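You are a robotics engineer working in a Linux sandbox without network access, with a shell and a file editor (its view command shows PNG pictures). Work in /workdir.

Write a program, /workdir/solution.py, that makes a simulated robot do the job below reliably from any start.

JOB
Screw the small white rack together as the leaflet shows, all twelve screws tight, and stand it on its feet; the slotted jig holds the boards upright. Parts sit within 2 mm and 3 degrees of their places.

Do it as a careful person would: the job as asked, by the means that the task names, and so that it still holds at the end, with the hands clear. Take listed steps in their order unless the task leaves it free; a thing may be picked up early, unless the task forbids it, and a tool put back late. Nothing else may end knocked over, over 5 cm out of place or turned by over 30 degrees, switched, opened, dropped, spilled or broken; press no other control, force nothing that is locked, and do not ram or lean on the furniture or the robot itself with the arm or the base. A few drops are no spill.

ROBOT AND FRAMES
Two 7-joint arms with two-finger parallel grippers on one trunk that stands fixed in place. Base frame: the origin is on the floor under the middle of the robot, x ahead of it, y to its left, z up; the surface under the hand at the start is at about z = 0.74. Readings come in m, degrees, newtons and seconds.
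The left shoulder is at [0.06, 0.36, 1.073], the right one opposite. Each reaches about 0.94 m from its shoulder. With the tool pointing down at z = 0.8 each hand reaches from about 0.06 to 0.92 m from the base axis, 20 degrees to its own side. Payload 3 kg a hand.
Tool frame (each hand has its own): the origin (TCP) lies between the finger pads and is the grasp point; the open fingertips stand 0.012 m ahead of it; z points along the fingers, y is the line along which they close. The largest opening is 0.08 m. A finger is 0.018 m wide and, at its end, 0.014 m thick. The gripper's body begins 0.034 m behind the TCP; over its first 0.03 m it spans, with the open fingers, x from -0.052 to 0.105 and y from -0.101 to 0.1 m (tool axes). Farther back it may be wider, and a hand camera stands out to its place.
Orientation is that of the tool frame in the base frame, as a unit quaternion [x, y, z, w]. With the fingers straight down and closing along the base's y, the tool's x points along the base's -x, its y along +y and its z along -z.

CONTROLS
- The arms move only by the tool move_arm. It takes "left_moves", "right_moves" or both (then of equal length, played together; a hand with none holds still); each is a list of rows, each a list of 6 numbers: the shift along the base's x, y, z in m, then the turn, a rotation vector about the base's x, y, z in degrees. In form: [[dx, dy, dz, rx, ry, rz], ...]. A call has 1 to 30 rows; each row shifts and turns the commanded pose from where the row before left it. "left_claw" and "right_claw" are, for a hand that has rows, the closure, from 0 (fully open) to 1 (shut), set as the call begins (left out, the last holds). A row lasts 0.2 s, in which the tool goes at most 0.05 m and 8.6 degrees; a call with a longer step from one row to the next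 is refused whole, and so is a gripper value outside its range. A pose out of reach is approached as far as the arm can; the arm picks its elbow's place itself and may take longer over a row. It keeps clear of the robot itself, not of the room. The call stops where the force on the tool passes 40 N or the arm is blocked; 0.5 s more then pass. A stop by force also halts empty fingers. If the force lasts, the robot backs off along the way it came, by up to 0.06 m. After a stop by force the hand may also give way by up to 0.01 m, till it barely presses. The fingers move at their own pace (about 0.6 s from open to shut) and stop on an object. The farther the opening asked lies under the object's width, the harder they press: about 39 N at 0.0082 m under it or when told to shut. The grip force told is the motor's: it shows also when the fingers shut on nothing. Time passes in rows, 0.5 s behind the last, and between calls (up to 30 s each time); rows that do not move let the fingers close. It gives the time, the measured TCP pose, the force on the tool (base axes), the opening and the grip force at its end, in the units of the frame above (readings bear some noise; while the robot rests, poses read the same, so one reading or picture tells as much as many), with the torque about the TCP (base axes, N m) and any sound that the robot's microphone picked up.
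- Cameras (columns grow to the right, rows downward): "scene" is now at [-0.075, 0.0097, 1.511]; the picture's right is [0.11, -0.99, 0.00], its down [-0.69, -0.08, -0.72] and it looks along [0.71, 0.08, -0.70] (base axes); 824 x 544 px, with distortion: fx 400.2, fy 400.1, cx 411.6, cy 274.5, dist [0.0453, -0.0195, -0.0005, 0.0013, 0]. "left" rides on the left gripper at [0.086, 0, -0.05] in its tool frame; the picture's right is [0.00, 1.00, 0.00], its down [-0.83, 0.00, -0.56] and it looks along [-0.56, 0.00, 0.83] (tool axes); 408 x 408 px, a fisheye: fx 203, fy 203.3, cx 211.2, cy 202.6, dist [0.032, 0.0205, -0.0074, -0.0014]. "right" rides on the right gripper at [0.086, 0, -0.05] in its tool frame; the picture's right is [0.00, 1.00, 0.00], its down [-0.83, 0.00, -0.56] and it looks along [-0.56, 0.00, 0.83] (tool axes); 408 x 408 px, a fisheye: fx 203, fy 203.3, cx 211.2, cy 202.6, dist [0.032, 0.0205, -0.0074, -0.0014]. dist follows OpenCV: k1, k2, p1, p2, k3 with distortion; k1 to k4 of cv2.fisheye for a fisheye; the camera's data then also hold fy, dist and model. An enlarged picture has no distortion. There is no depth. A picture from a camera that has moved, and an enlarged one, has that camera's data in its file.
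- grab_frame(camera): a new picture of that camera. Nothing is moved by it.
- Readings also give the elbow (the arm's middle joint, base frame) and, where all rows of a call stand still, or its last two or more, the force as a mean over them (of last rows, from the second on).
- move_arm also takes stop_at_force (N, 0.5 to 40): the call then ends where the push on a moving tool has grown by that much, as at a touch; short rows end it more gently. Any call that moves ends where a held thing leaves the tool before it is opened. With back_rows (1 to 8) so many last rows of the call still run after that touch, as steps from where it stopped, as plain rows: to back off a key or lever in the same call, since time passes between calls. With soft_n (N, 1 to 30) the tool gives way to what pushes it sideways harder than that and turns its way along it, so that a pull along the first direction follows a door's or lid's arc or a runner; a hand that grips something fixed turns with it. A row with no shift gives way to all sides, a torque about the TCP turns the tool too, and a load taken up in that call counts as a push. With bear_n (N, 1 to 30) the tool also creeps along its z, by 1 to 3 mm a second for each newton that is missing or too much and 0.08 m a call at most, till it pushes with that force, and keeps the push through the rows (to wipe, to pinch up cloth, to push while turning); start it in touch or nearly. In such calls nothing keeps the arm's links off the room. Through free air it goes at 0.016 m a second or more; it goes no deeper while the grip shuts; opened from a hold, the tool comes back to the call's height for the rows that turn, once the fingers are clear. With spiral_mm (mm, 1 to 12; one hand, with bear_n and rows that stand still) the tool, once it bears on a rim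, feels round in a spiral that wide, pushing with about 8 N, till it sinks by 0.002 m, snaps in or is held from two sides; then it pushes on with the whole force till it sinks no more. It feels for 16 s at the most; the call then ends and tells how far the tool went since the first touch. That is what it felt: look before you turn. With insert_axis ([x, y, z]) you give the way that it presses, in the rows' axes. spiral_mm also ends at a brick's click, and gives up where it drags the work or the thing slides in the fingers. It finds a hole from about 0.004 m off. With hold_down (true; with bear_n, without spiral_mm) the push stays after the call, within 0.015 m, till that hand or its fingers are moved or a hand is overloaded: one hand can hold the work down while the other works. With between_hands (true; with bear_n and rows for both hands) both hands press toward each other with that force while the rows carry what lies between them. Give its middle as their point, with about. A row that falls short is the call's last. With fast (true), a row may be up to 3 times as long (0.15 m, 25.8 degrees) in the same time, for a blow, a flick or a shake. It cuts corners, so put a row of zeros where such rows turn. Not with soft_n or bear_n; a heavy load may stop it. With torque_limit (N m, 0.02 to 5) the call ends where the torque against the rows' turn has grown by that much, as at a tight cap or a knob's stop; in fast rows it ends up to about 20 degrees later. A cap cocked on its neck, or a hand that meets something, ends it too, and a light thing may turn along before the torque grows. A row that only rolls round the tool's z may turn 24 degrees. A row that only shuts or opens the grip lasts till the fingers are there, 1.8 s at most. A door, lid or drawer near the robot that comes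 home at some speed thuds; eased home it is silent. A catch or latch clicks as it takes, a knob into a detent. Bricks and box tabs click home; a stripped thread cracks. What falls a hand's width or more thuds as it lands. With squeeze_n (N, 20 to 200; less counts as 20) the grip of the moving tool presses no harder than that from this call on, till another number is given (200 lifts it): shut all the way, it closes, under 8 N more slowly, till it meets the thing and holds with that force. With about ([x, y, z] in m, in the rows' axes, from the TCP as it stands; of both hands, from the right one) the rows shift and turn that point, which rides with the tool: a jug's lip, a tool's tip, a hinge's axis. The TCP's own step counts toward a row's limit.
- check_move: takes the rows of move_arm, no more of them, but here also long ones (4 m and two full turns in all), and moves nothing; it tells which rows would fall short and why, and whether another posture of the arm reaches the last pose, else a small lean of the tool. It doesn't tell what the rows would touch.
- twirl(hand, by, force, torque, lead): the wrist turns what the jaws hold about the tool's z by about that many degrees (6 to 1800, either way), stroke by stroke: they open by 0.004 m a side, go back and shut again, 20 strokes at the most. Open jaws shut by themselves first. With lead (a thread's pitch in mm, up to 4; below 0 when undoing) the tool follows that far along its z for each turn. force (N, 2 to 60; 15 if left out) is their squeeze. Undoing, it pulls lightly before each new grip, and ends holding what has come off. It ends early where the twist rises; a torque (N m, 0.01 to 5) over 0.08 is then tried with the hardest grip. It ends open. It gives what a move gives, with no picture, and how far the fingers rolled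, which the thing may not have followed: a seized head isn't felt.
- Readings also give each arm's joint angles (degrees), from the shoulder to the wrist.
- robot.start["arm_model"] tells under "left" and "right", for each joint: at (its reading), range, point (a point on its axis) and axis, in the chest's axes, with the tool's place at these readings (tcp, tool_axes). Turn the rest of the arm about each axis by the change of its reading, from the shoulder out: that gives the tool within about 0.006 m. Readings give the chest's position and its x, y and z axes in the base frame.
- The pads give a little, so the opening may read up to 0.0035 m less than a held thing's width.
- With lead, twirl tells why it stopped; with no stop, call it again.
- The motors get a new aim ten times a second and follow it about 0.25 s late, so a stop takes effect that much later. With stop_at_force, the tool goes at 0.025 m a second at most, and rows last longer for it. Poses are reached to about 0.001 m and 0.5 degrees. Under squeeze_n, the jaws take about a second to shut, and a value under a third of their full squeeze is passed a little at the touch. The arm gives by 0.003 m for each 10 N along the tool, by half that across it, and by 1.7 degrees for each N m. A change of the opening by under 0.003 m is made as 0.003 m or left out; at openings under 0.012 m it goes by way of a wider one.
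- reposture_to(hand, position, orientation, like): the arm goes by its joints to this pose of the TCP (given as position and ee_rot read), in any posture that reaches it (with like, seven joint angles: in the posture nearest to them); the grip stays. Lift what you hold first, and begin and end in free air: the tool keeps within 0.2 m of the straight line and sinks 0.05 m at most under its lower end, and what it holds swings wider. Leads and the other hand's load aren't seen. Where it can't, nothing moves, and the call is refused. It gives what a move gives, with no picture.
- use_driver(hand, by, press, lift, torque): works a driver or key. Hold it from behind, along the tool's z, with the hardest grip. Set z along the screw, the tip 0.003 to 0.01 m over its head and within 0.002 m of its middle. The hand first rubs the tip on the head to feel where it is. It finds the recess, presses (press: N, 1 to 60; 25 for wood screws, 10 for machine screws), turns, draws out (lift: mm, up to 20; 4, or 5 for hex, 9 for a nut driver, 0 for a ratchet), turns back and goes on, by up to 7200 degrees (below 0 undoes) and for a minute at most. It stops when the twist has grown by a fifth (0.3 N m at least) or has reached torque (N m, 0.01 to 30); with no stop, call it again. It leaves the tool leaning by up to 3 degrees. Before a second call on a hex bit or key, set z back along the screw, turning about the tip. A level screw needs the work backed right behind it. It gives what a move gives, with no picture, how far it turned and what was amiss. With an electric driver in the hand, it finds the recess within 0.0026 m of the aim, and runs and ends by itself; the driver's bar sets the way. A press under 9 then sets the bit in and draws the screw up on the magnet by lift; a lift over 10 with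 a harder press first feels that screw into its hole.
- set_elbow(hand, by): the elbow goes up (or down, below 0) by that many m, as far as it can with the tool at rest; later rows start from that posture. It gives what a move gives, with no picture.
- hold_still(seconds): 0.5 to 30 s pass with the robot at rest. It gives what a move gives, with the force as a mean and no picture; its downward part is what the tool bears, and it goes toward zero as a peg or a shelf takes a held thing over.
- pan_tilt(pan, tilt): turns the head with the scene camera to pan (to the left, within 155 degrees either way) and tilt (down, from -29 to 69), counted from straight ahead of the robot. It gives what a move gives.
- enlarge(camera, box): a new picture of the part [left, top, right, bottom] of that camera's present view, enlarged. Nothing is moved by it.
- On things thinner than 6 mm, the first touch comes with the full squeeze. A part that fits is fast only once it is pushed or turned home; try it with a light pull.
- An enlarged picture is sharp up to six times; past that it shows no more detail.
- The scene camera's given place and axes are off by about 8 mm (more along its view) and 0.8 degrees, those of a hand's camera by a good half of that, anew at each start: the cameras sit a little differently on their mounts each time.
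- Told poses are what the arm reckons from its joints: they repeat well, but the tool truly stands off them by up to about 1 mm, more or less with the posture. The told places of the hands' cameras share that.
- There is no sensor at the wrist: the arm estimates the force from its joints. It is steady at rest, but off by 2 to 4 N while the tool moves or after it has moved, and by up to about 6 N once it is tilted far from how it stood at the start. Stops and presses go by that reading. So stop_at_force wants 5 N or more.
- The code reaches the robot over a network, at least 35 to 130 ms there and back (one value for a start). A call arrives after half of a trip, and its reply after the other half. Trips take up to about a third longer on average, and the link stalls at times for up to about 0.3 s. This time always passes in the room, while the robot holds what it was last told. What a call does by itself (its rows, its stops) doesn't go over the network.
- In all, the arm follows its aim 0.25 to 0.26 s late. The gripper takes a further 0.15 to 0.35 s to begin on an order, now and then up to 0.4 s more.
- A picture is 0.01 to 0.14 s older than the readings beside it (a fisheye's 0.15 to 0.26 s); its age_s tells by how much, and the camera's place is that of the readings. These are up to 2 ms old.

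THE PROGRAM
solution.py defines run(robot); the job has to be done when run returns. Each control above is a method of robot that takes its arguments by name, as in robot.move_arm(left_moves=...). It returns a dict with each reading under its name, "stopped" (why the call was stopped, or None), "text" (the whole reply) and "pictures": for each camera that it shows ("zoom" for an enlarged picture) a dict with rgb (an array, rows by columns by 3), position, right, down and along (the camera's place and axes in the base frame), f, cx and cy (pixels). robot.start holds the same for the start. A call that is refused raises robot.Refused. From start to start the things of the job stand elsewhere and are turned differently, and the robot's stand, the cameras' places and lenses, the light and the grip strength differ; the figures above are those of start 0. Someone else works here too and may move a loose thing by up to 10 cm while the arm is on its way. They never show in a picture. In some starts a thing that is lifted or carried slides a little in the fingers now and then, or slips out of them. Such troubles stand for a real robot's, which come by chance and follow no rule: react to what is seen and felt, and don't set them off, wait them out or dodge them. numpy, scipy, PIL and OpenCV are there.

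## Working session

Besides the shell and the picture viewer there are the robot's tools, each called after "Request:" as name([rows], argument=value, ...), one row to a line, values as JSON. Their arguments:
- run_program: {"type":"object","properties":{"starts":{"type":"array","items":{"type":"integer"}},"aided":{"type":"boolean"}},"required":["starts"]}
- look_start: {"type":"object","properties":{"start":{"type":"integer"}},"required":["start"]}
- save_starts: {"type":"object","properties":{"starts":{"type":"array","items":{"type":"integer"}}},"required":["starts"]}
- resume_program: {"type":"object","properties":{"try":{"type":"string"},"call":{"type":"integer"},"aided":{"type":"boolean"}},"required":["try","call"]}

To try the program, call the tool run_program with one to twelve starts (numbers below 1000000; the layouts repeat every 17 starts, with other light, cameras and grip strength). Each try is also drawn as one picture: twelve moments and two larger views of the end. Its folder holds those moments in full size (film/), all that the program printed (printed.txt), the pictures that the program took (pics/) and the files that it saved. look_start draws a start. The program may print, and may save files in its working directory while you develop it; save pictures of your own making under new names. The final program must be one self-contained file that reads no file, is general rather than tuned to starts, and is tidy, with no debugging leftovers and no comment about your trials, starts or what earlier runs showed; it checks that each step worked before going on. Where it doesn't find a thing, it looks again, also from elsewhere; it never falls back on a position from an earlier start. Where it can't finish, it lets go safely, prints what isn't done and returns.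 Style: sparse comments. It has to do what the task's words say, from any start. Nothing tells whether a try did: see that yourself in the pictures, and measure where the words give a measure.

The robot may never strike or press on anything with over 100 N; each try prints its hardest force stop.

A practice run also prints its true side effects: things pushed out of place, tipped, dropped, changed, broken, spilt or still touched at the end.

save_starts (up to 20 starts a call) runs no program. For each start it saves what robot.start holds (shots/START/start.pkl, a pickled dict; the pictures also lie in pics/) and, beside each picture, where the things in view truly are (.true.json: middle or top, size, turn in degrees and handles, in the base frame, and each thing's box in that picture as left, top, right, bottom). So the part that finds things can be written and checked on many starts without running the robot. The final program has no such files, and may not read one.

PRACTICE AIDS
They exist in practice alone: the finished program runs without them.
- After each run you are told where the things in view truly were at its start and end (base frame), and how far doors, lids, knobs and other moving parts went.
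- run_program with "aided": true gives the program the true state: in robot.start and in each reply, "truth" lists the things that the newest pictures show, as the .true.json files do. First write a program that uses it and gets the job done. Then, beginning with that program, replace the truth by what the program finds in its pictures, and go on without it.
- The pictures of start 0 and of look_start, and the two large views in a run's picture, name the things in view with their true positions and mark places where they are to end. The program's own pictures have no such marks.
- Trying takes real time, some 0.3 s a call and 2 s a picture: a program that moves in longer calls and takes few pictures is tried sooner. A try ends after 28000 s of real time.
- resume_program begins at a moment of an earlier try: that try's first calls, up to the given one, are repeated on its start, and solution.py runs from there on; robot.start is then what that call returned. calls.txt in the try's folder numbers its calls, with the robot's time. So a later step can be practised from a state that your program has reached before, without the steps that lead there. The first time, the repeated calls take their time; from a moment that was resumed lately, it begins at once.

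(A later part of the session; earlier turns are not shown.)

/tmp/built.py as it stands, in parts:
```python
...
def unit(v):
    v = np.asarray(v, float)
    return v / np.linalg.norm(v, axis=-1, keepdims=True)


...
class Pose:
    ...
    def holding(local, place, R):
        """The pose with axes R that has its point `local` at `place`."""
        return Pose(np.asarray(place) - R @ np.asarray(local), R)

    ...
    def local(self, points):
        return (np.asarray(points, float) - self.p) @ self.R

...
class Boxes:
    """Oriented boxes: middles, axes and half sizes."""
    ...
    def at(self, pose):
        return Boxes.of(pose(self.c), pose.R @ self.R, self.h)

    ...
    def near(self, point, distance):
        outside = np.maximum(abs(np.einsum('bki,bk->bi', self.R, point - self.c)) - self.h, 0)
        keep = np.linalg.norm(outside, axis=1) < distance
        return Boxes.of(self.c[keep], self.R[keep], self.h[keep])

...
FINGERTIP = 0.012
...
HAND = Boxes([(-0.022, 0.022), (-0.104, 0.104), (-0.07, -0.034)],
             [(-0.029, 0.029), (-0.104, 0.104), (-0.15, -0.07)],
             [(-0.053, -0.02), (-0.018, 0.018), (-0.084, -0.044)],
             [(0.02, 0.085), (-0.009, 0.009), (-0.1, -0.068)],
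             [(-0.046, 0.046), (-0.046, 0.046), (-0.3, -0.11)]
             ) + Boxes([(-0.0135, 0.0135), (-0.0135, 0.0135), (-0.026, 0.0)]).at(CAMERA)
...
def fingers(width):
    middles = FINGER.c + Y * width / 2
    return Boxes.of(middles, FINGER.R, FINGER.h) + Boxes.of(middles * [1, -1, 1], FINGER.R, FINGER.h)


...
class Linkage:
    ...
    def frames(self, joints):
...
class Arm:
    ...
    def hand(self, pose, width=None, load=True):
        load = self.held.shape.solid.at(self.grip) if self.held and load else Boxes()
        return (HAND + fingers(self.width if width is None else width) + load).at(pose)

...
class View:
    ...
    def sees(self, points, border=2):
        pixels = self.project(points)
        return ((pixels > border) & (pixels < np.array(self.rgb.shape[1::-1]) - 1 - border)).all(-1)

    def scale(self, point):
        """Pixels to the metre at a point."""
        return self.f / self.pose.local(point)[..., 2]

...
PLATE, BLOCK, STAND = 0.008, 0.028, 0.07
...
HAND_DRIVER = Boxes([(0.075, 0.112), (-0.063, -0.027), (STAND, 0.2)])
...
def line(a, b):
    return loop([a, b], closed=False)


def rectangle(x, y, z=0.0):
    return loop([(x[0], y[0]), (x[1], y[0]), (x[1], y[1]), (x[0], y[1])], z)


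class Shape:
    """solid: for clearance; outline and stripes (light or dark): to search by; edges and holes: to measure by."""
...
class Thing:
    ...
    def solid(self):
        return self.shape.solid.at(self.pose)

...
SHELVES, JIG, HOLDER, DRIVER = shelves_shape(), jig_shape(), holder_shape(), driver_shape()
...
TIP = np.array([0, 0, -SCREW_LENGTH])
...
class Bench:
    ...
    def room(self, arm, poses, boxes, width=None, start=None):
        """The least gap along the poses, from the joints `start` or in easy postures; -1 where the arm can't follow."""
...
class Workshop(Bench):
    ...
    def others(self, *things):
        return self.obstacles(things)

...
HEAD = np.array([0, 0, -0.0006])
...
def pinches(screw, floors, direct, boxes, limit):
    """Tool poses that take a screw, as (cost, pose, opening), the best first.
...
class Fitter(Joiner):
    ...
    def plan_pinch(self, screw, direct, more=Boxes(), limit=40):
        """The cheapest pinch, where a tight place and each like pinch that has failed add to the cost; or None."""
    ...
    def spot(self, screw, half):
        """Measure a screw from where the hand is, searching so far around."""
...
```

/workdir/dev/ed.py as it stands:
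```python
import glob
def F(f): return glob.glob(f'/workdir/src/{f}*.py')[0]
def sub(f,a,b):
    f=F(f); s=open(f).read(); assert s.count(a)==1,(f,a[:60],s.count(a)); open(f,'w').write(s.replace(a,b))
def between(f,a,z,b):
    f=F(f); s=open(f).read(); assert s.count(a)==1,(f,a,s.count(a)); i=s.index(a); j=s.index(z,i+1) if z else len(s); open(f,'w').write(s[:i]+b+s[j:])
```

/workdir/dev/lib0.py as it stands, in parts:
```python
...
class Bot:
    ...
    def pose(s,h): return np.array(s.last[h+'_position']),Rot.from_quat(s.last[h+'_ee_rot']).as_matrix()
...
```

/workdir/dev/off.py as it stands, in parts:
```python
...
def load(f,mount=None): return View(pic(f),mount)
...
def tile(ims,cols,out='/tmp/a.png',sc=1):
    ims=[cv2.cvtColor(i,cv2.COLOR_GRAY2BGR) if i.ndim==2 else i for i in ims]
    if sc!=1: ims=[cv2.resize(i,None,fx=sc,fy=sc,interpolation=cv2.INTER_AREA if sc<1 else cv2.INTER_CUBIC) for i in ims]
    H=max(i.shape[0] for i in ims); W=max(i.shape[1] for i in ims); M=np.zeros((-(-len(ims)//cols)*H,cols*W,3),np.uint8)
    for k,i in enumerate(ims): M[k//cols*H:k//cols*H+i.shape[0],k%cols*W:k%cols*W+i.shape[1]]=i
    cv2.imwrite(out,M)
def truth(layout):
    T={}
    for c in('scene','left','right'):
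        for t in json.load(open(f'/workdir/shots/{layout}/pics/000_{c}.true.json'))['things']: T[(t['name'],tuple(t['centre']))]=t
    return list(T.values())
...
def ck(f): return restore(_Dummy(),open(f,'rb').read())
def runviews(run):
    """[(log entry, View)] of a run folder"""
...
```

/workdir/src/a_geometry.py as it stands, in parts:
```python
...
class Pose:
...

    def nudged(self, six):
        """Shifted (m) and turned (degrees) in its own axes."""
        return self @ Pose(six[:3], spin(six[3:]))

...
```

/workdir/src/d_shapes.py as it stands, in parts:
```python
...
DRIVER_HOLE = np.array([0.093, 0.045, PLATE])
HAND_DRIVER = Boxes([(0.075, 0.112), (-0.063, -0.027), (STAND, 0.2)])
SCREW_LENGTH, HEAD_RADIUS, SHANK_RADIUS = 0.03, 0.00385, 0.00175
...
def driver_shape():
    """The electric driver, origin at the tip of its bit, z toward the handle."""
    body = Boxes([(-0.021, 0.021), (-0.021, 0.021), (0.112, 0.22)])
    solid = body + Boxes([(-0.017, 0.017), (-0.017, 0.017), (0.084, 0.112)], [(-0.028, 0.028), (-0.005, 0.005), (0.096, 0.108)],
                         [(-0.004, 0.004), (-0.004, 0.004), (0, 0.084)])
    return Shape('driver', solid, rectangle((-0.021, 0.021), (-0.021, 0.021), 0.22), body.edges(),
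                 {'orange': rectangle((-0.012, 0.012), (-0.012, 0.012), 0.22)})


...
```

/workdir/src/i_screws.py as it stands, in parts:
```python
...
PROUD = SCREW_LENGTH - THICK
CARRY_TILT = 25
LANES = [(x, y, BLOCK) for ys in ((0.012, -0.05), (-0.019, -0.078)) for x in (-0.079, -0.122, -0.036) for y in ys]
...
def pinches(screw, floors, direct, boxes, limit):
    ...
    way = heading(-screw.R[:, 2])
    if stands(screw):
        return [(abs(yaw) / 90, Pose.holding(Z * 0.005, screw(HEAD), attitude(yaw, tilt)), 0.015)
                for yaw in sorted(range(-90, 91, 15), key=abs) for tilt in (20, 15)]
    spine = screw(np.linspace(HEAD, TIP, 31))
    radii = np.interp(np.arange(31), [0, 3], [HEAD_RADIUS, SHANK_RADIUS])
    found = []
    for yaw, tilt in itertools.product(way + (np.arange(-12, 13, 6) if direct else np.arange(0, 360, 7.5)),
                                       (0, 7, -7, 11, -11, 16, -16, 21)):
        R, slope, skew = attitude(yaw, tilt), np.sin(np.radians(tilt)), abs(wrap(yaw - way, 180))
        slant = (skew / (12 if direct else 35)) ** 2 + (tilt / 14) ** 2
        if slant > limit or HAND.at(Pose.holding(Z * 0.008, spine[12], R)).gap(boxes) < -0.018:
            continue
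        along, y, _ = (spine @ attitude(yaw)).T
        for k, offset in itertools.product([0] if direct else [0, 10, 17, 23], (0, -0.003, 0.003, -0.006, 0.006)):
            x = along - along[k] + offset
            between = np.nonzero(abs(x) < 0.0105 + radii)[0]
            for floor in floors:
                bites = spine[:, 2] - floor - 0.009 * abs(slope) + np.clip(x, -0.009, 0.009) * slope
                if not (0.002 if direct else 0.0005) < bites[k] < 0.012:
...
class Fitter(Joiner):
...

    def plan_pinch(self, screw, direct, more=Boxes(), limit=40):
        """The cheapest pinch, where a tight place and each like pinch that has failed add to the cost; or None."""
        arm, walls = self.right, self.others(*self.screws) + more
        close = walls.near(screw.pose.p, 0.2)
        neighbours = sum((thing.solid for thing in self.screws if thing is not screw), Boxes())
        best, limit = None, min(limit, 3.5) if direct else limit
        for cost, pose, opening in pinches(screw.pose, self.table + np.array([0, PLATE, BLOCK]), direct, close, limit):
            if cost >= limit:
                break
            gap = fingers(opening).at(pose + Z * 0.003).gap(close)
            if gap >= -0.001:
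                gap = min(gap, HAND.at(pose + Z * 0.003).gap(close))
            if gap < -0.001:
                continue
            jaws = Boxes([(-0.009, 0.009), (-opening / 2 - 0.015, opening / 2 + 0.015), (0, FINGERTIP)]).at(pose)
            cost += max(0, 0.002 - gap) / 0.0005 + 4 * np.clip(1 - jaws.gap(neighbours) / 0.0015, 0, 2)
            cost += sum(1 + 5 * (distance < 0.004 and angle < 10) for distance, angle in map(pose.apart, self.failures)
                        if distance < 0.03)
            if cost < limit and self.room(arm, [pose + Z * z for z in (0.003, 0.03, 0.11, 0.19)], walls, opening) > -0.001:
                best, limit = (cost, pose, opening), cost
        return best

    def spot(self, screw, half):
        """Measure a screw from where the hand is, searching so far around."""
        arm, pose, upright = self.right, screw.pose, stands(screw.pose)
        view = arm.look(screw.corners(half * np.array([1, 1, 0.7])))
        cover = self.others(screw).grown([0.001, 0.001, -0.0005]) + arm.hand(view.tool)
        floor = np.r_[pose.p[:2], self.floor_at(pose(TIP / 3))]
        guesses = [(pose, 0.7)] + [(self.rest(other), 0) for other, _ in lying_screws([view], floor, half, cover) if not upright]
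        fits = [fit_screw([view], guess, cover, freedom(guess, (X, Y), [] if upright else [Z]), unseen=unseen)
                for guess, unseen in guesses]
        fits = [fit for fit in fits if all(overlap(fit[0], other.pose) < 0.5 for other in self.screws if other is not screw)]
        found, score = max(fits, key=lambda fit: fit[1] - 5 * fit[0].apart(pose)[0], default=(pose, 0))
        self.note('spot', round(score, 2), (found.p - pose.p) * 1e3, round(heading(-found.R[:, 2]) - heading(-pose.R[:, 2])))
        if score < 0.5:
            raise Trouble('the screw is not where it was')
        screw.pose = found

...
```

Request:
run_program(starts=[46,47,48,49,50], aided=true)

```text
start 46: the program ran to its end; ended at 86 s after 75 calls; force stops 0; side effects: none; picture: runs/044_start46/film.png
truly, at the start (base frame, m): small ladder frame middle [0.645, 0.0, 0.747], turned -90.0 degrees; small shelf board middle [0.734, 0.46, 0.795], turned -5.0 degrees; small shelf board middle [0.73, 0.41, 0.795], turned -5.0 degrees; small shelf board middle [0.726, 0.36, 0.795], turned -5.0 degrees; small ladder frame middle [0.756, 0.26, 0.765], turned 173.0 degrees; black screw middle [0.612, -0.407, 0.743], turned -170.0 degrees; electric cross screwdriver middle [0.822, -0.256, 0.901], turned -90.0 degrees; slotted jig middle [0.795, -0.003, 0.76], turned -93.0 degrees; shelf board insert middle [0.723, 0.335, 0.755], turned -95.0 degrees; way bar (green end pushed in: it drives in; red: o middle [0.817, -0.256, 0.85], slid to 0.005 (shut -0.005, open 0.005); screw holder middle [0.73, -0.3, 0.775], turned -90.0 degrees; cross screwdriver middle [0.824, -0.345, 0.843], turned -90.0 degrees
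truly, at the end (base frame, m): small ladder frame middle [0.645, 0.0, 0.747], turned -90.0 degrees; small shelf board middle [0.734, 0.46, 0.795], turned -5.0 degrees; small shelf board middle [0.73, 0.41, 0.795], turned -5.0 degrees; small shelf board middle [0.726, 0.36, 0.795], turned -5.0 degrees; small ladder frame middle [0.756, 0.26, 0.765], turned 173.0 degrees; black screw middle [0.614, -0.233, 0.763], turned -89.0 degrees; black screw middle [0.658, -0.412, 0.743], turned 173.0 degrees; black screw middle [0.699, -0.184, 0.743], turned 112.0 degrees; black screw middle [0.751, -0.418, 0.743], turned 92.0 degrees; black screw middle [0.807, -0.192, 0.743], turned 179.0 degrees; black screw middle [0.612, -0.407, 0.743], turned -170.0 degrees; black screw middle [0.659, -0.323, 0.763], turned -91.0 degrees; black screw middle [0.769, -0.34, 0.751], turned -2.0 degrees; black screw middle [0.641, -0.189, 0.743], turned -16.0 degrees; black screw middle [0.764, -0.248, 0.751], turned -106.0 degrees; black screw middle [0.781, -0.201, 0.746], turned 95.0 degrees
truly, parts that move: way bar (green end pushed in: it drives in; red: o slides from -5 (shut) to 5 (open) mm: 5 at the start, 5 to 5 on the way, 5 at the end; electric cross screwdriver shaft turns from 0 (shut) to 360 (open) degrees: -0.1 at the start, -0.1 to -0.1 on the way, -0.1 at the end

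start 47: the program ran to its end; ended at 82 s after 75 calls; force stops 0; side effects: none; picture: runs/044_start47/film.png
truly, at the start (base frame, m): small ladder frame middle [0.695, 0.0, 0.747], turned -90.0 degrees; small shelf board middle [0.793, 0.463, 0.795], turned -1.0 degrees; small shelf board middle [0.792, 0.413, 0.795], turned -1.0 degrees; small shelf board middle [0.79, 0.363, 0.795], turned -1.0 degrees; small ladder frame middle [0.788, 0.256, 0.765], turned -1.0 degrees; electric cross screwdriver middle [0.872, -0.256, 0.901], turned -90.0 degrees; shelf board insert middle [0.79, 0.338, 0.755], turned -91.0 degrees; slotted jig middle [0.847, 0.024, 0.76], turned -88.0 degrees; cross screwdriver middle [0.874, -0.345, 0.843], turned -90.0 degrees; way bar (green end pushed in: it drives in; red: o middle [0.867, -0.256, 0.85], slid to 0.005 (shut -0.005, open 0.005); screw holder middle [0.78, -0.3, 0.775], turned -90.0 degrees; electric cross screwdriver shaft middle [0.873, -0.255, 0.797], turned to -0.1 degrees (shut 0.0, open 360.0)
truly, at the end (base frame, m): small ladder frame middle [0.695, 0.0, 0.747], turned -90.0 degrees; small shelf board middle [0.793, 0.463, 0.795], turned -1.0 degrees; small shelf board middle [0.792, 0.413, 0.795], turned -1.0 degrees; small shelf board middle [0.79, 0.363, 0.795], turned -1.0 degrees; small ladder frame middle [0.788, 0.256, 0.765], turned -1.0 degrees; black screw middle [0.82, -0.181, 0.743], turned 174.0 degrees; black screw middle [0.788, -0.278, 0.751], turned -180.0 degrees; black screw middle [0.817, -0.415, 0.743], turned -37.0 degrees; black screw middle [0.661, -0.419, 0.743], turned -118.0 degrees; black screw middle [0.77, -0.182, 0.743], turned -61.0 degrees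; black screw middle [0.721, -0.406, 0.743], turned -159.0 degrees; black screw middle [0.814, -0.22, 0.751], turned -15.0 degrees; black screw middle [0.784, -0.419, 0.743], turned -65.0 degrees; black screw middle [0.82, -0.313, 0.751], turned 37.0 degrees; black screw middle [0.804, -0.383, 0.751], turned -50.0 degrees; black screw middle [0.82, -0.343, 0.751], turned 3.0 degrees
truly, parts that move: way bar (green end pushed in: it drives in; red: o slides from -5 (shut) to 5 (open) mm: 5 at the start, 5 to 5 on the way, 5 at the end; electric cross screwdriver shaft turns from 0 (shut) to 360 (open) degrees: -0.1 at the start, -0.1 to -0.1 on the way, -0.1 at the end

start 48: the program ran to its end; ended at 82 s after 75 calls; force stops 0; side effects: none; picture: runs/044_start48/film.png
truly, at the start (base frame, m): small ladder frame middle [0.645, 0.05, 0.747], turned -90.0 degrees; small shelf board middle [0.758, 0.499, 0.795], turned 1.0 degrees; small shelf board middle [0.759, 0.449, 0.795], turned 1.0 degrees; small shelf board middle [0.759, 0.399, 0.795], turned 1.0 degrees; small ladder frame middle [0.726, 0.299, 0.765], turned 177.0 degrees; black screw middle [0.66, -0.137, 0.743], turned -113.0 degrees; black screw middle [0.616, -0.272, 0.763], turned -91.0 degrees; black screw middle [0.769, -0.247, 0.751], turned -89.0 degrees; black screw middle [0.748, -0.275, 0.751], turned 42.0 degrees; black screw middle [0.602, -0.369, 0.743], turned 172.0 degrees; black screw middle [0.768, -0.312, 0.751], turned 128.0 degrees; cross screwdriver middle [0.824, -0.295, 0.843], turned -90.0 degrees; electric cross screwdriver middle [0.822, -0.206, 0.901], turned -90.0 degrees; screw holder middle [0.73, -0.25, 0.775], turned -90.0 degrees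; slotted jig middle [0.789, 0.045, 0.76], turned -88.0 degrees; way bar (green end pushed in: it drives in; red: o middle [0.817, -0.206, 0.85], slid to 0.005 (shut -0.005, open 0.005)
truly, at the end (base frame, m): small ladder frame middle [0.645, 0.05, 0.747], turned -90.0 degrees; small shelf board middle [0.758, 0.499, 0.795], turned 1.0 degrees; small shelf board middle [0.759, 0.449, 0.795], turned 1.0 degrees; small shelf board middle [0.759, 0.399, 0.795], turned 1.0 degrees; small ladder frame middle [0.726, 0.299, 0.765], turned 177.0 degrees; black screw middle [0.66, -0.137, 0.743], turned -113.0 degrees; black screw middle [0.616, -0.272, 0.763], turned -91.0 degrees; black screw middle [0.654, -0.361, 0.743], turned 122.0 degrees; black screw middle [0.794, -0.139, 0.743], turned -96.0 degrees; black screw middle [0.702, -0.367, 0.743], turned 104.0 degrees; black screw middle [0.769, -0.247, 0.751], turned -89.0 degrees; black screw middle [0.753, -0.131, 0.743], turned 6.0 degrees; black screw middle [0.774, -0.174, 0.751], turned -102.0 degrees; black screw middle [0.748, -0.275, 0.751], turned 42.0 degrees; black screw middle [0.602, -0.369, 0.743], turned 172.0 degrees; black screw middle [0.768, -0.312, 0.751], turned 128.0 degrees
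truly, parts that move: way bar (green end pushed in: it drives in; red: o slides from -5 (shut) to 5 (open) mm: 5 at the start, 5 to 5 on the way, 5 at the end; electric cross screwdriver shaft turns from 0 (shut) to 360 (open) degrees: -0.1 at the start, -0.1 to -0.1 on the way, -0.1 at the end

start 49: the program ran to its end; ended at 83 s after 77 calls; force stops 0; side effects: none; picture: runs/044_start49/film.png
truly, at the start (base frame, m): small ladder frame middle [0.645, 0.0, 0.747], turned -90.0 degrees; small shelf board middle [0.718, 0.454, 0.795], turned 2.0 degrees; small shelf board middle [0.72, 0.404, 0.795], turned 2.0 degrees; small shelf board middle [0.722, 0.354, 0.795], turned 2.0 degrees; small ladder frame middle [0.727, 0.247, 0.765], turned 2.0 degrees; desk fan speed dial middle [0.3, -0.795, 0.997], turned to 0.0 degrees (shut 0.0, open 120.0); desk fan middle [0.3, -0.865, 1.149], turned -180.0 degrees; top white chest drawer middle [0.1, -0.795, 0.81], slid to 0.0 (shut 0.0, open 0.343); slotted jig middle [0.8, -0.028, 0.76], turned -88.0 degrees; shelf board insert middle [0.723, 0.329, 0.755], turned -88.0 degrees
truly, at the end (base frame, m): small ladder frame middle [0.645, 0.0, 0.747], turned -90.0 degrees; small shelf board middle [0.718, 0.454, 0.795], turned 2.0 degrees; small shelf board middle [0.72, 0.404, 0.795], turned 2.0 degrees; small shelf board middle [0.722, 0.354, 0.795], turned 2.0 degrees; small ladder frame middle [0.727, 0.247, 0.765], turned 2.0 degrees; black screw middle [0.75, -0.347, 0.751], turned 108.0 degrees; black screw middle [0.754, -0.275, 0.751], turned 144.0 degrees; black screw middle [0.723, -0.417, 0.743], turned -17.0 degrees; black screw middle [0.586, -0.185, 0.743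], turned 117.0 degrees; black screw middle [0.666, -0.415, 0.743], turned 146.0 degrees; black screw middle [0.625, -0.179, 0.743], turned -170.0 degrees; black screw middle [0.651, -0.195, 0.743], turned 175.0 degrees; black screw middle [0.792, -0.2, 0.743], turned 44.0 degrees; black screw middle [0.629, -0.406, 0.743], turned -155.0 degrees; black screw middle [0.68, -0.19, 0.743], turned 115.0 degrees; black screw middle [0.742, -0.204, 0.746], turned 79.0 degrees
truly, parts that move: desk fan speed dial turns from 0 (shut) to 120 (open) degrees: 0 at the start, 0 to 0 on the way, 0 at the end; top white chest drawer slides from 0 (shut) to 343 (open) mm: 0 at the start, 0 to 0 on the way, 0 at the end; way bar (green end pushed in: it drives in; red: o slides from -5 (shut) to 5 (open) mm: 5 at the start, 5 to 5 on the way, 5 at the end; electric cross screwdriver shaft turns from 0 (shut) to 360 (open) degrees: -0.1 at the start, -0.1 to -0.1 on the way, -0.1 at the end

start 50: the program ran to its end; ended at 85 s after 76 calls; force stops 0; side effects: none; picture: runs/044_start50/film.png
truly, at the start (base frame, m): small ladder frame middle [0.597, -0.078, 0.747], turned -92.0 degrees; small shelf board middle [0.736, 0.413, 0.795], turned -2.0 degrees; small shelf board middle [0.734, 0.363, 0.795], turned -2.0 degrees; small shelf board middle [0.733, 0.313, 0.795], turned -2.0 degrees; small ladder frame middle [0.75, 0.189, 0.765], turned 171.0 degrees; black screw middle [0.591, -0.468, 0.743], turned 136.0 degrees; slotted jig middle [0.782, -0.052, 0.76], turned -93.0 degrees; screw holder middle [0.73, -0.35, 0.775], turned -90.0 degrees; electric cross screwdriver middle [0.822, -0.306, 0.901], turned -90.0 degrees; cross screwdriver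 middle [0.824, -0.395, 0.843], turned -90.0 degrees; shelf board insert middle [0.732, 0.288, 0.755], turned -92.0 degrees; way bar (green end pushed in: it drives in; red: o middle [0.817, -0.306, 0.85], slid to 0.005 (shut -0.005, open 0.005)
truly, at the end (base frame, m): small ladder frame middle [0.597, -0.078, 0.747], turned -92.0 degrees; small shelf board middle [0.736, 0.413, 0.795], turned -2.0 degrees; small shelf board middle [0.734, 0.363, 0.795], turned -2.0 degrees; small shelf board middle [0.733, 0.313, 0.795], turned -2.0 degrees; small ladder frame middle [0.75, 0.189, 0.765], turned 171.0 degrees; black screw middle [0.591, -0.468, 0.743], turned 136.0 degrees; black screw middle [0.614, -0.327, 0.763], turned -90.0 degrees; black screw middle [0.62, -0.467, 0.743], turned 146.0 degrees; black screw middle [0.775, -0.454, 0.743], turned -35.0 degrees; black screw middle [0.732, -0.229, 0.743], turned -42.0 degrees; black screw middle [0.75, -0.252, 0.746], turned 160.0 degrees; black screw middle [0.768, -0.315, 0.751], turned 105.0 degrees; black screw middle [0.743, -0.304, 0.751], turned -140.0 degrees; black screw middle [0.77, -0.245, 0.743], turned 100.0 degrees; black screw middle [0.753, -0.357, 0.751], turned -16.0 degrees; black screw middle [0.683, -0.464, 0.743], turned 126.0 degrees
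truly, parts that move: way bar (green end pushed in: it drives in; red: o slides from -5 (shut) to 5 (open) mm: 5 at the start, 5 to 5 on the way, 5 at the end; electric cross screwdriver shaft turns from 0 (shut) to 360 (open) degrees: -0.1 at the start, -0.1 to -0.1 on the way, -0.1 at the end
```

```bash
cd /workdir; cat > dev/layouts.py <<'EOF'
exec(open('/workdir/dev/off.py').read())
RUNS={int(r.split('start')[1])%17:r for r in glob.glob('/workdir/runs/04[34]_start*')}
def job(l): return ck(RUNS[l]+'/ck_scan.pkl')
def sketch(j,label,marks={}):
    S=1100; im=np.full((330,380,3),255,np.uint8); P=lambda p:(int(190-p[1]*S),int(140-p[0]*S))
    for c,h in zip(HOLDER.solid.c,HOLDER.solid.h): cv2.rectangle(im,P(c-h),P(c+h),(160,160,160),1)
    for s in j.screws:
        a,b=j.holder.pose.local(s.pose([HEAD,TIP])); col=marks.get(s,((0,0,0),''))
        cv2.line(im,P(a),P(b),col[0],3); cv2.circle(im,P(a),4,col[0],-1)
        cv2.putText(im,col[1],(P(a)[0]+5,P(a)[1]-4),0,0.38,(255,0,0),1)
    cv2.putText(im,label,(150,20),0,0.6,(0,0,255),2); return im
EOF
cat > /tmp/t.py <<'EOF'
exec(open('/workdir/dev/layouts.py').read())
ims=[]
for l in range(17):
    j=job(l); ims.append(sketch(j,f'{l}: {len(j.screws)}'))
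    L=pickle.load(open(RUNS[l]+'/log.pkl','rb')); T={}
    for e in L:
        if e['tag']=='scan':
            for t in e['truth'] or []:
                if t['name']=='black screw': T[tuple(np.round(t['centre'],3))]=t
    err=[min(np.linalg.norm(s.pose(TIP*0.5)-c) for c in T)*1e3 for s in j.screws]
    print(l,len(j.screws),len(T),np.round(sorted(err)[-4:],1))
tile(ims,5)
EOF
python /tmp/t.py
```

```text
0 12 12 [1.  1.  1.1 1.6]
1 12 12 [1.6 1.7 1.8 2.8]
2 12 12 [1.7 1.8 2.1 2.1]
3 12 12 [2.  2.1 2.2 2.4]
4 12 12 [1.7 1.7 1.7 1.8]
5 12 12 [1.6 1.6 1.9 2.4]
6 11 12 [ 1.9  2.1  2.1 36.3]
7 12 12 [1.1 1.1 1.3 1.5]
8 12 12 [1.4 1.6 2.  3.8]
9 12 12 [0.8 1.1 1.2 1.5]
10 12 12 [ 2.8  3.3  3.7 14.7]
11 12 12 [1.2 1.4 2.  2. ]
12 12 12 [0.6 0.9 1.3 1.3]
13 12 12 [0.8 1.4 1.6 1.6]
14 12 12 [0.9 0.9 1.3 1.9]
15 12 12 [2.2 2.2 2.5 2.6]
16 12 12 [0.9 0.9 1.1 2.6]
```

View /tmp/a.png

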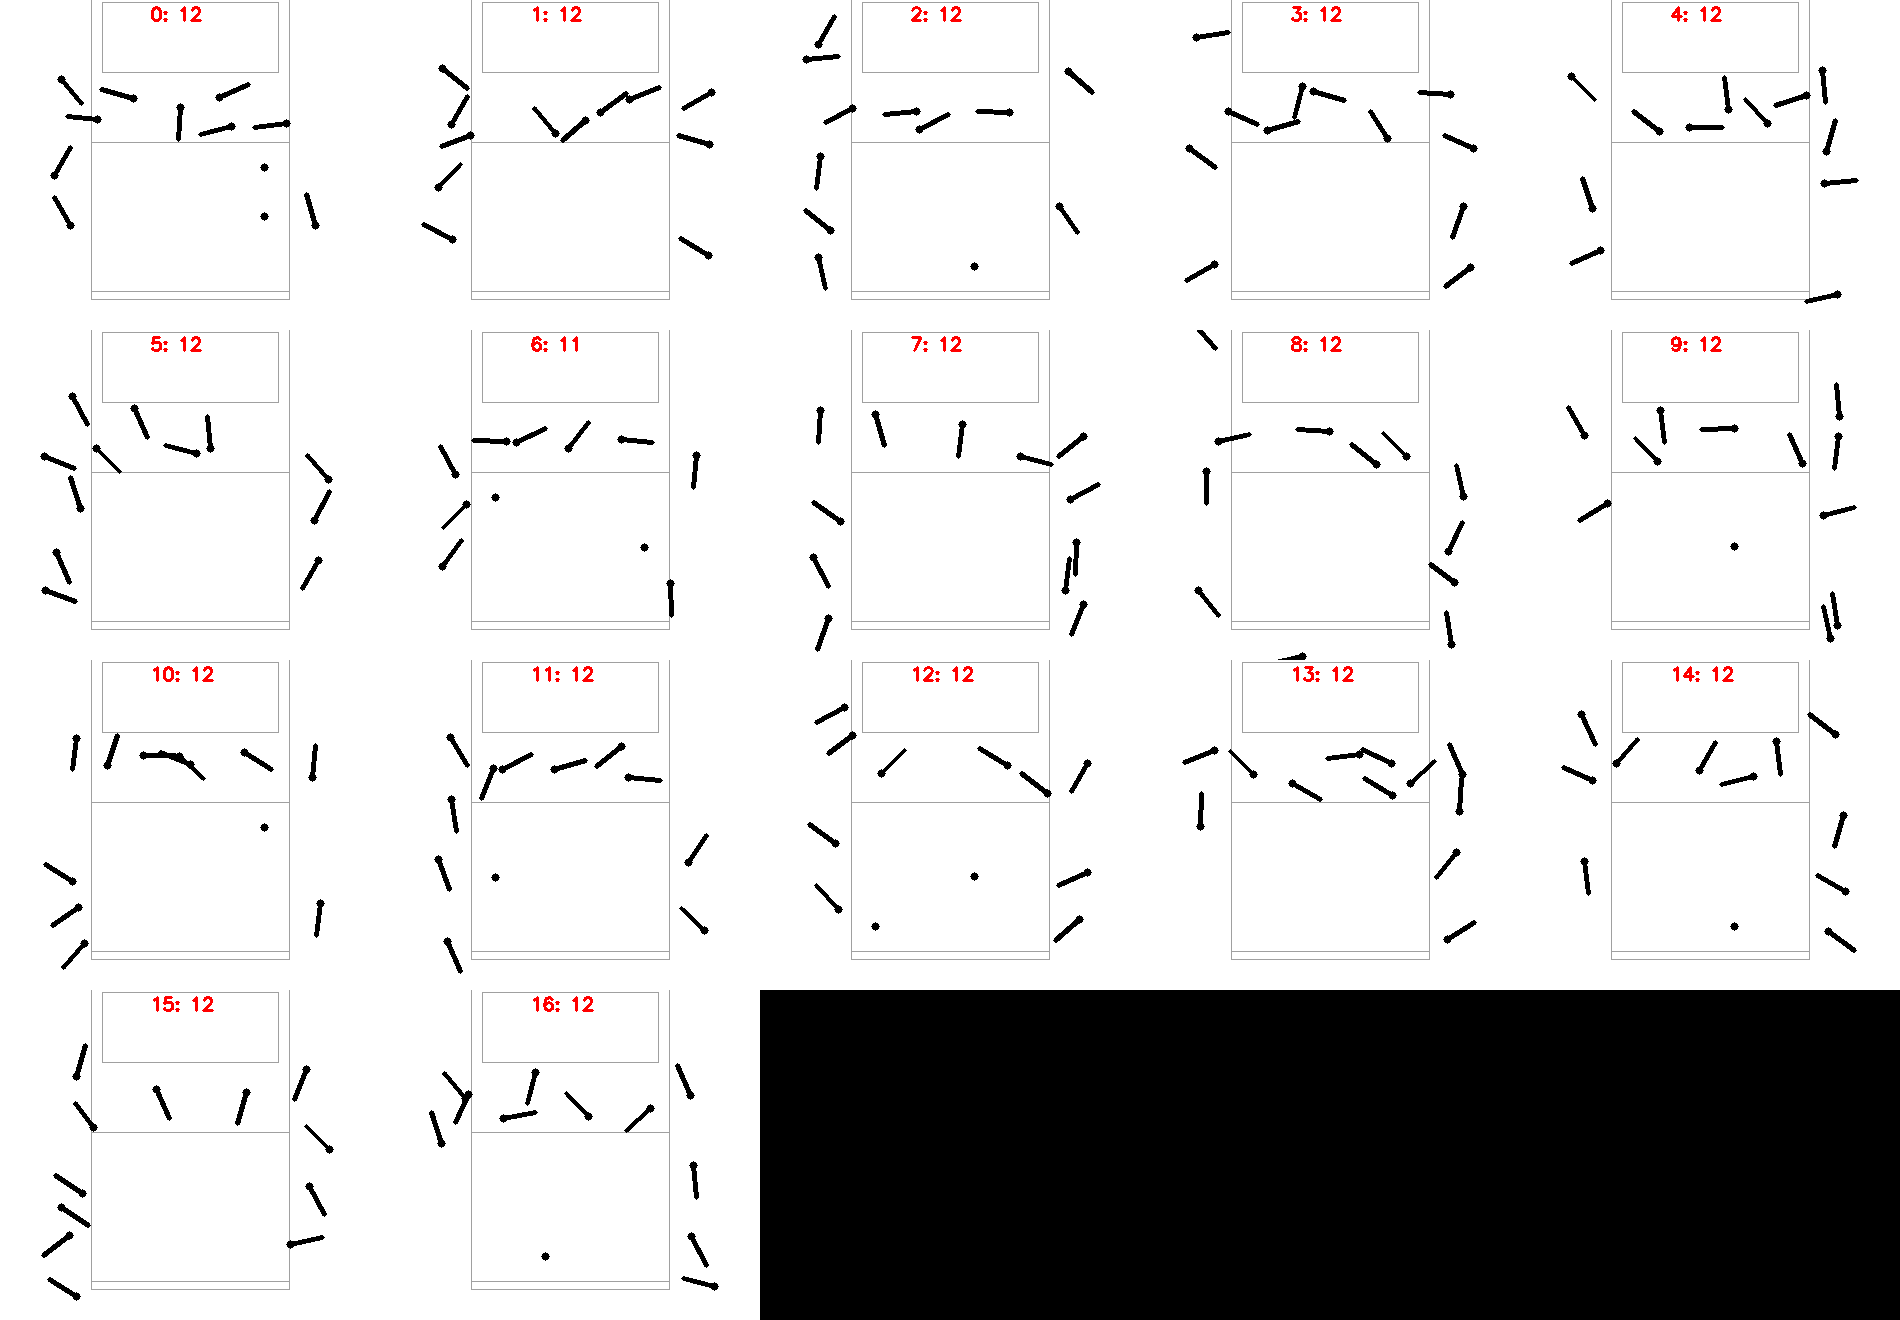

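```bash
cd /workdir; cat > /tmp/t.py <<'EOF'
exec(open('/workdir/dev/layouts.py').read())
j=ck('/workdir/runs/042_start20/ck_9.pkl'); 
V=runviews('/workdir/runs/042_start20')
H=j.holder.pose; P=H([[0.093,-0.045,0.07],[0.093,-0.045,0.2],[0.093,0.045,0.22]])
c=[]
for l,v in V:
    if l['cam']!='scene' and l['n']<700 and v.sees(P[:2]).all():
        d=unit(P[0]-v.pose.p); c.append((v.scale(P[0])*np.hypot(d[0],d[1]),l['n'],v,d))
c.sort(key=lambda x:-x[0]); ims=[]
for s,n,v,d in c[:6]:
    print(n,round(s),d)
    im=v.rgb[:,:,::-1].copy(); im=cv2.resize(im,None,fx=1,fy=1)
    ims.append(im)
tile(ims,3,sc=1); print(ims[0].shape)
print([t for t in truth(0) if 'driver' in t['name'] or 'bar' in t['name']])
EOF
python /tmp/t.py
```

```text
590 1534 [ 0.345  -0.881  -0.3238]
636 1380 [ 0.3099 -0.9056 -0.2894]
646 536 [ 0.5343 -0.1303 -0.8352]
477 365 [ 0.3339 -0.8887 -0.3142]
243 357 [ 0.3793 -0.1809 -0.9074]
315 356 [ 0.3786 -0.1824 -0.9074]
(408, 408, 3)
[{'name': 'electric cross screwdriver', 'centre': [0.822, -0.156, 0.901], 'size': [0.042, 0.042, 0.134], 'yaw': -90.0, 'tilt': 1, 'foot_top_z': [0.834, 0.968], 'box': [243, 264, 291, 344]}, {'name': 'cross screwdriver', 'centre': [0.824, -0.245, 0.843], 'size': [0.032, 0.028, 0.19], 'yaw': -90.0, 'tilt': 1, 'foot_top_z': [0.748, 0.938], 'box': [197, 258, 219, 325]}, {'name': 'way bar (green end pushed in: it drives in; red: o', 'centre': [0.817, -0.156, 0.85], 'moves': 'slides', 'axis': [-1.0, 0.0, -0.01], 'now': 0.005, 'shut_open': [-0.005, 0.005], 'box': [256, 263, 264, 274]}, {'name': 'electric cross screwdriver shaft', 'centre': [0.823, -0.155, 0.797], 'moves': 'turns', 'axis': [-0.01, -0.01, 1.0], 'pivot': [0.823, -0.155, 0.748], 'now': -0.1, 'shut_open': [0.0, 360.0]}]
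```

View /tmp/a.png

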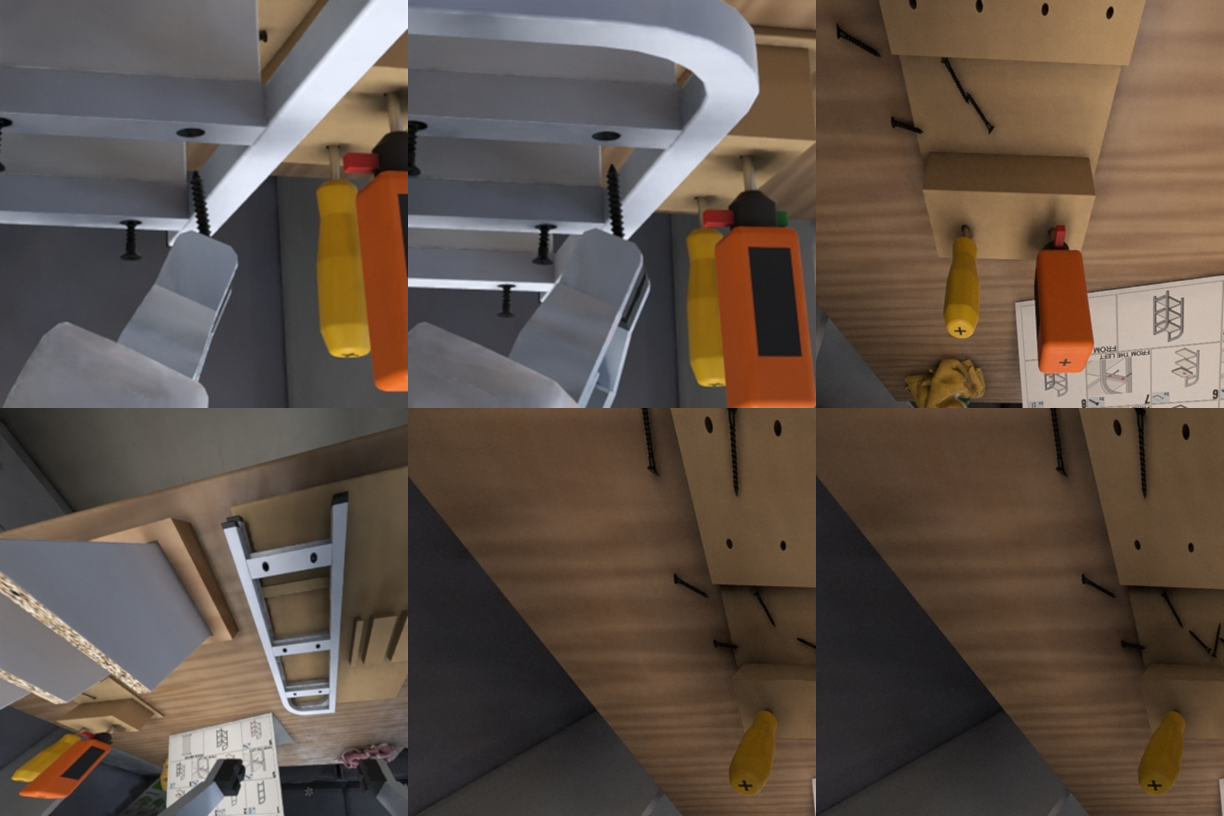

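```bash
cd /workdir; cp -r src /tmp/src_042; python - <<'EOF'
exec(open('/workdir/dev/ed.py').read())
sub('d_','HAND_DRIVER = Boxes([(0.075, 0.112), (-0.063, -0.027), (STAND, 0.2)])',
 '''HAND_DRIVER = Boxes([(0.088, 0.098), (-0.05, -0.04), (STAND, 0.1)], [(0.08, 0.107), (-0.058, -0.032), (0.095, 0.12)],
                    [(0.076, 0.112), (-0.063, -0.027), (0.115, 0.202)])''')
sub('d_','''    solid = body + Boxes([(-0.017, 0.017), (-0.017, 0.017), (0.084, 0.112)], [(-0.028, 0.028), (-0.005, 0.005), (0.096, 0.108)],
                         [(-0.004, 0.004), (-0.004, 0.004), (0, 0.084)])''',
'''    way_bar = Boxes([(-0.033, 0.022), (-0.008, 0.008), (0.094, 0.111)])
    solid = body + way_bar + Boxes([(-0.017, 0.017)] * 2 + [(0.084, 0.112)], [(-0.004, 0.004)] * 2 + [(0, 0.084)])''')
sub('a_','''    def nudged(self, six):''','''    def back(self, distance):
        return self - self.R[:, 2] * distance

    def nudged(self, six):''')
between('i_','    def plan_pinch(','    def spot(','''    def plan_pinch(self, screw, direct, more=Boxes(), limit=40):
        """The cheapest pinch, where a tight place and each like pinch that has failed add to the cost; or None."""
        arm, walls = self.right, self.others(*self.screws) + more
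        close = walls.near(screw.pose.p, 0.2)
        neighbours = sum((thing.solid for thing in self.screws if thing is not screw), Boxes())
        best, limit = None, min(limit, 3.5) if direct else limit
        for cost, pose, opening in pinches(screw.pose, self.table + np.array([0, PLATE, BLOCK]), direct, close, limit):
            if cost >= limit:
                break
            gap = fingers(opening).at(pose + Z * 0.003).gap(close)
            if gap < 0.0003 or (gap := min(gap, HAND.at(pose).gap(close) - 0.0015)) < 0.0003:
                continue
            jaws = Boxes([(-0.009, 0.009), (-opening / 2 - 0.015, opening / 2 + 0.015), (0, FINGERTIP)]).at(pose)
            cost += max(0, 0.002 - gap) / 0.0007 + 4 * np.clip(1 - jaws.gap(neighbours) / 0.0015, 0, 2)
            cost += sum(1 + 5 * (distance < 0.004 and angle < 10) for distance, angle in map(pose.apart, self.failures)
                        if distance < 0.03)
            column = [pose.back(HOVER) + Z * z for z in np.arange(0, 0.2, 0.015)]
            if (cost < limit and sum((arm.hand(above, opening, False) for above in column), Boxes()).gap(walls) > 0.003
                    and self.room(arm, [pose + Z * 0.003, *column[::5]], walls, opening) > 0):
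                best, limit = (cost, pose, opening), cost
        return best

''')
sub('i_','CARRY_TILT = 25','CARRY_TILT, HOVER = 25, 0.03')
sub('i_','''HAND.at(Pose.holding(Z * 0.008, spine[12], R)).gap(boxes) < -0.018''','''HAND.at(Pose.holding(Z * 0.008, spine[12], R)).gap(boxes) < -0.016''')
sub('i_','(0, 7, -7, 11, -11, 16, -16, 21)','(0, 6, -6, 9, 12, -12, 15)')
EOF
cat > /tmp/t.py <<'EOF'
exec(open('/workdir/dev/layouts.py').read())
from multiprocessing import Pool
def one(l):
    j=job(l); j.hand_driver.shape=Shape('hand driver',HAND_DRIVER); j.things=[t for t in j.things if t is not j.frames[0]]
    all_=list(j.things); marks={}; t0=time.process_time()
    for lim in (3.5,5,7,10,20):
        again=True
        while again:
            again=False
            for s in j.screws:
                p=j.plan_pinch(s,True) 
                d=bool(p); p=p or j.plan_pinch(s,False,limit=lim)
                if p:
                    tilt=np.degrees(np.arcsin(-p[1].R[2,0]*-1))
                    marks[s]=((0,160,0) if d else (0,0,0) if p[0]<5 else (0,140,255) if p[0]<7 else (0,0,255),f'{p[0]:.1f}'+('L' if p[2]>0.03 else '')+(f' t{tilt:.0f}' if abs(tilt)>1 else '')); j.things.remove(s); again=True
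    for s in j.screws: marks[s]=((255,0,255),'X')
    j.things=all_; print(l,round(time.process_time()-t0),flush=True)
    return sketch(j,f'{l}',marks)
with Pool(2) as p: ims=p.map(one,range(17))
tile(ims,5)
EOF
time python /tmp/t.py | tr '\n' ';'
```

```text
0 6;3 16;1 15;4 13;2 20;5 12;9 6;10 7;6 18;11 13;7 12;12 9;8 12;13 9;15 6;14 5;16 13;
real	1m42.641s
user	3m13.067s
sys	0m0.195s
```

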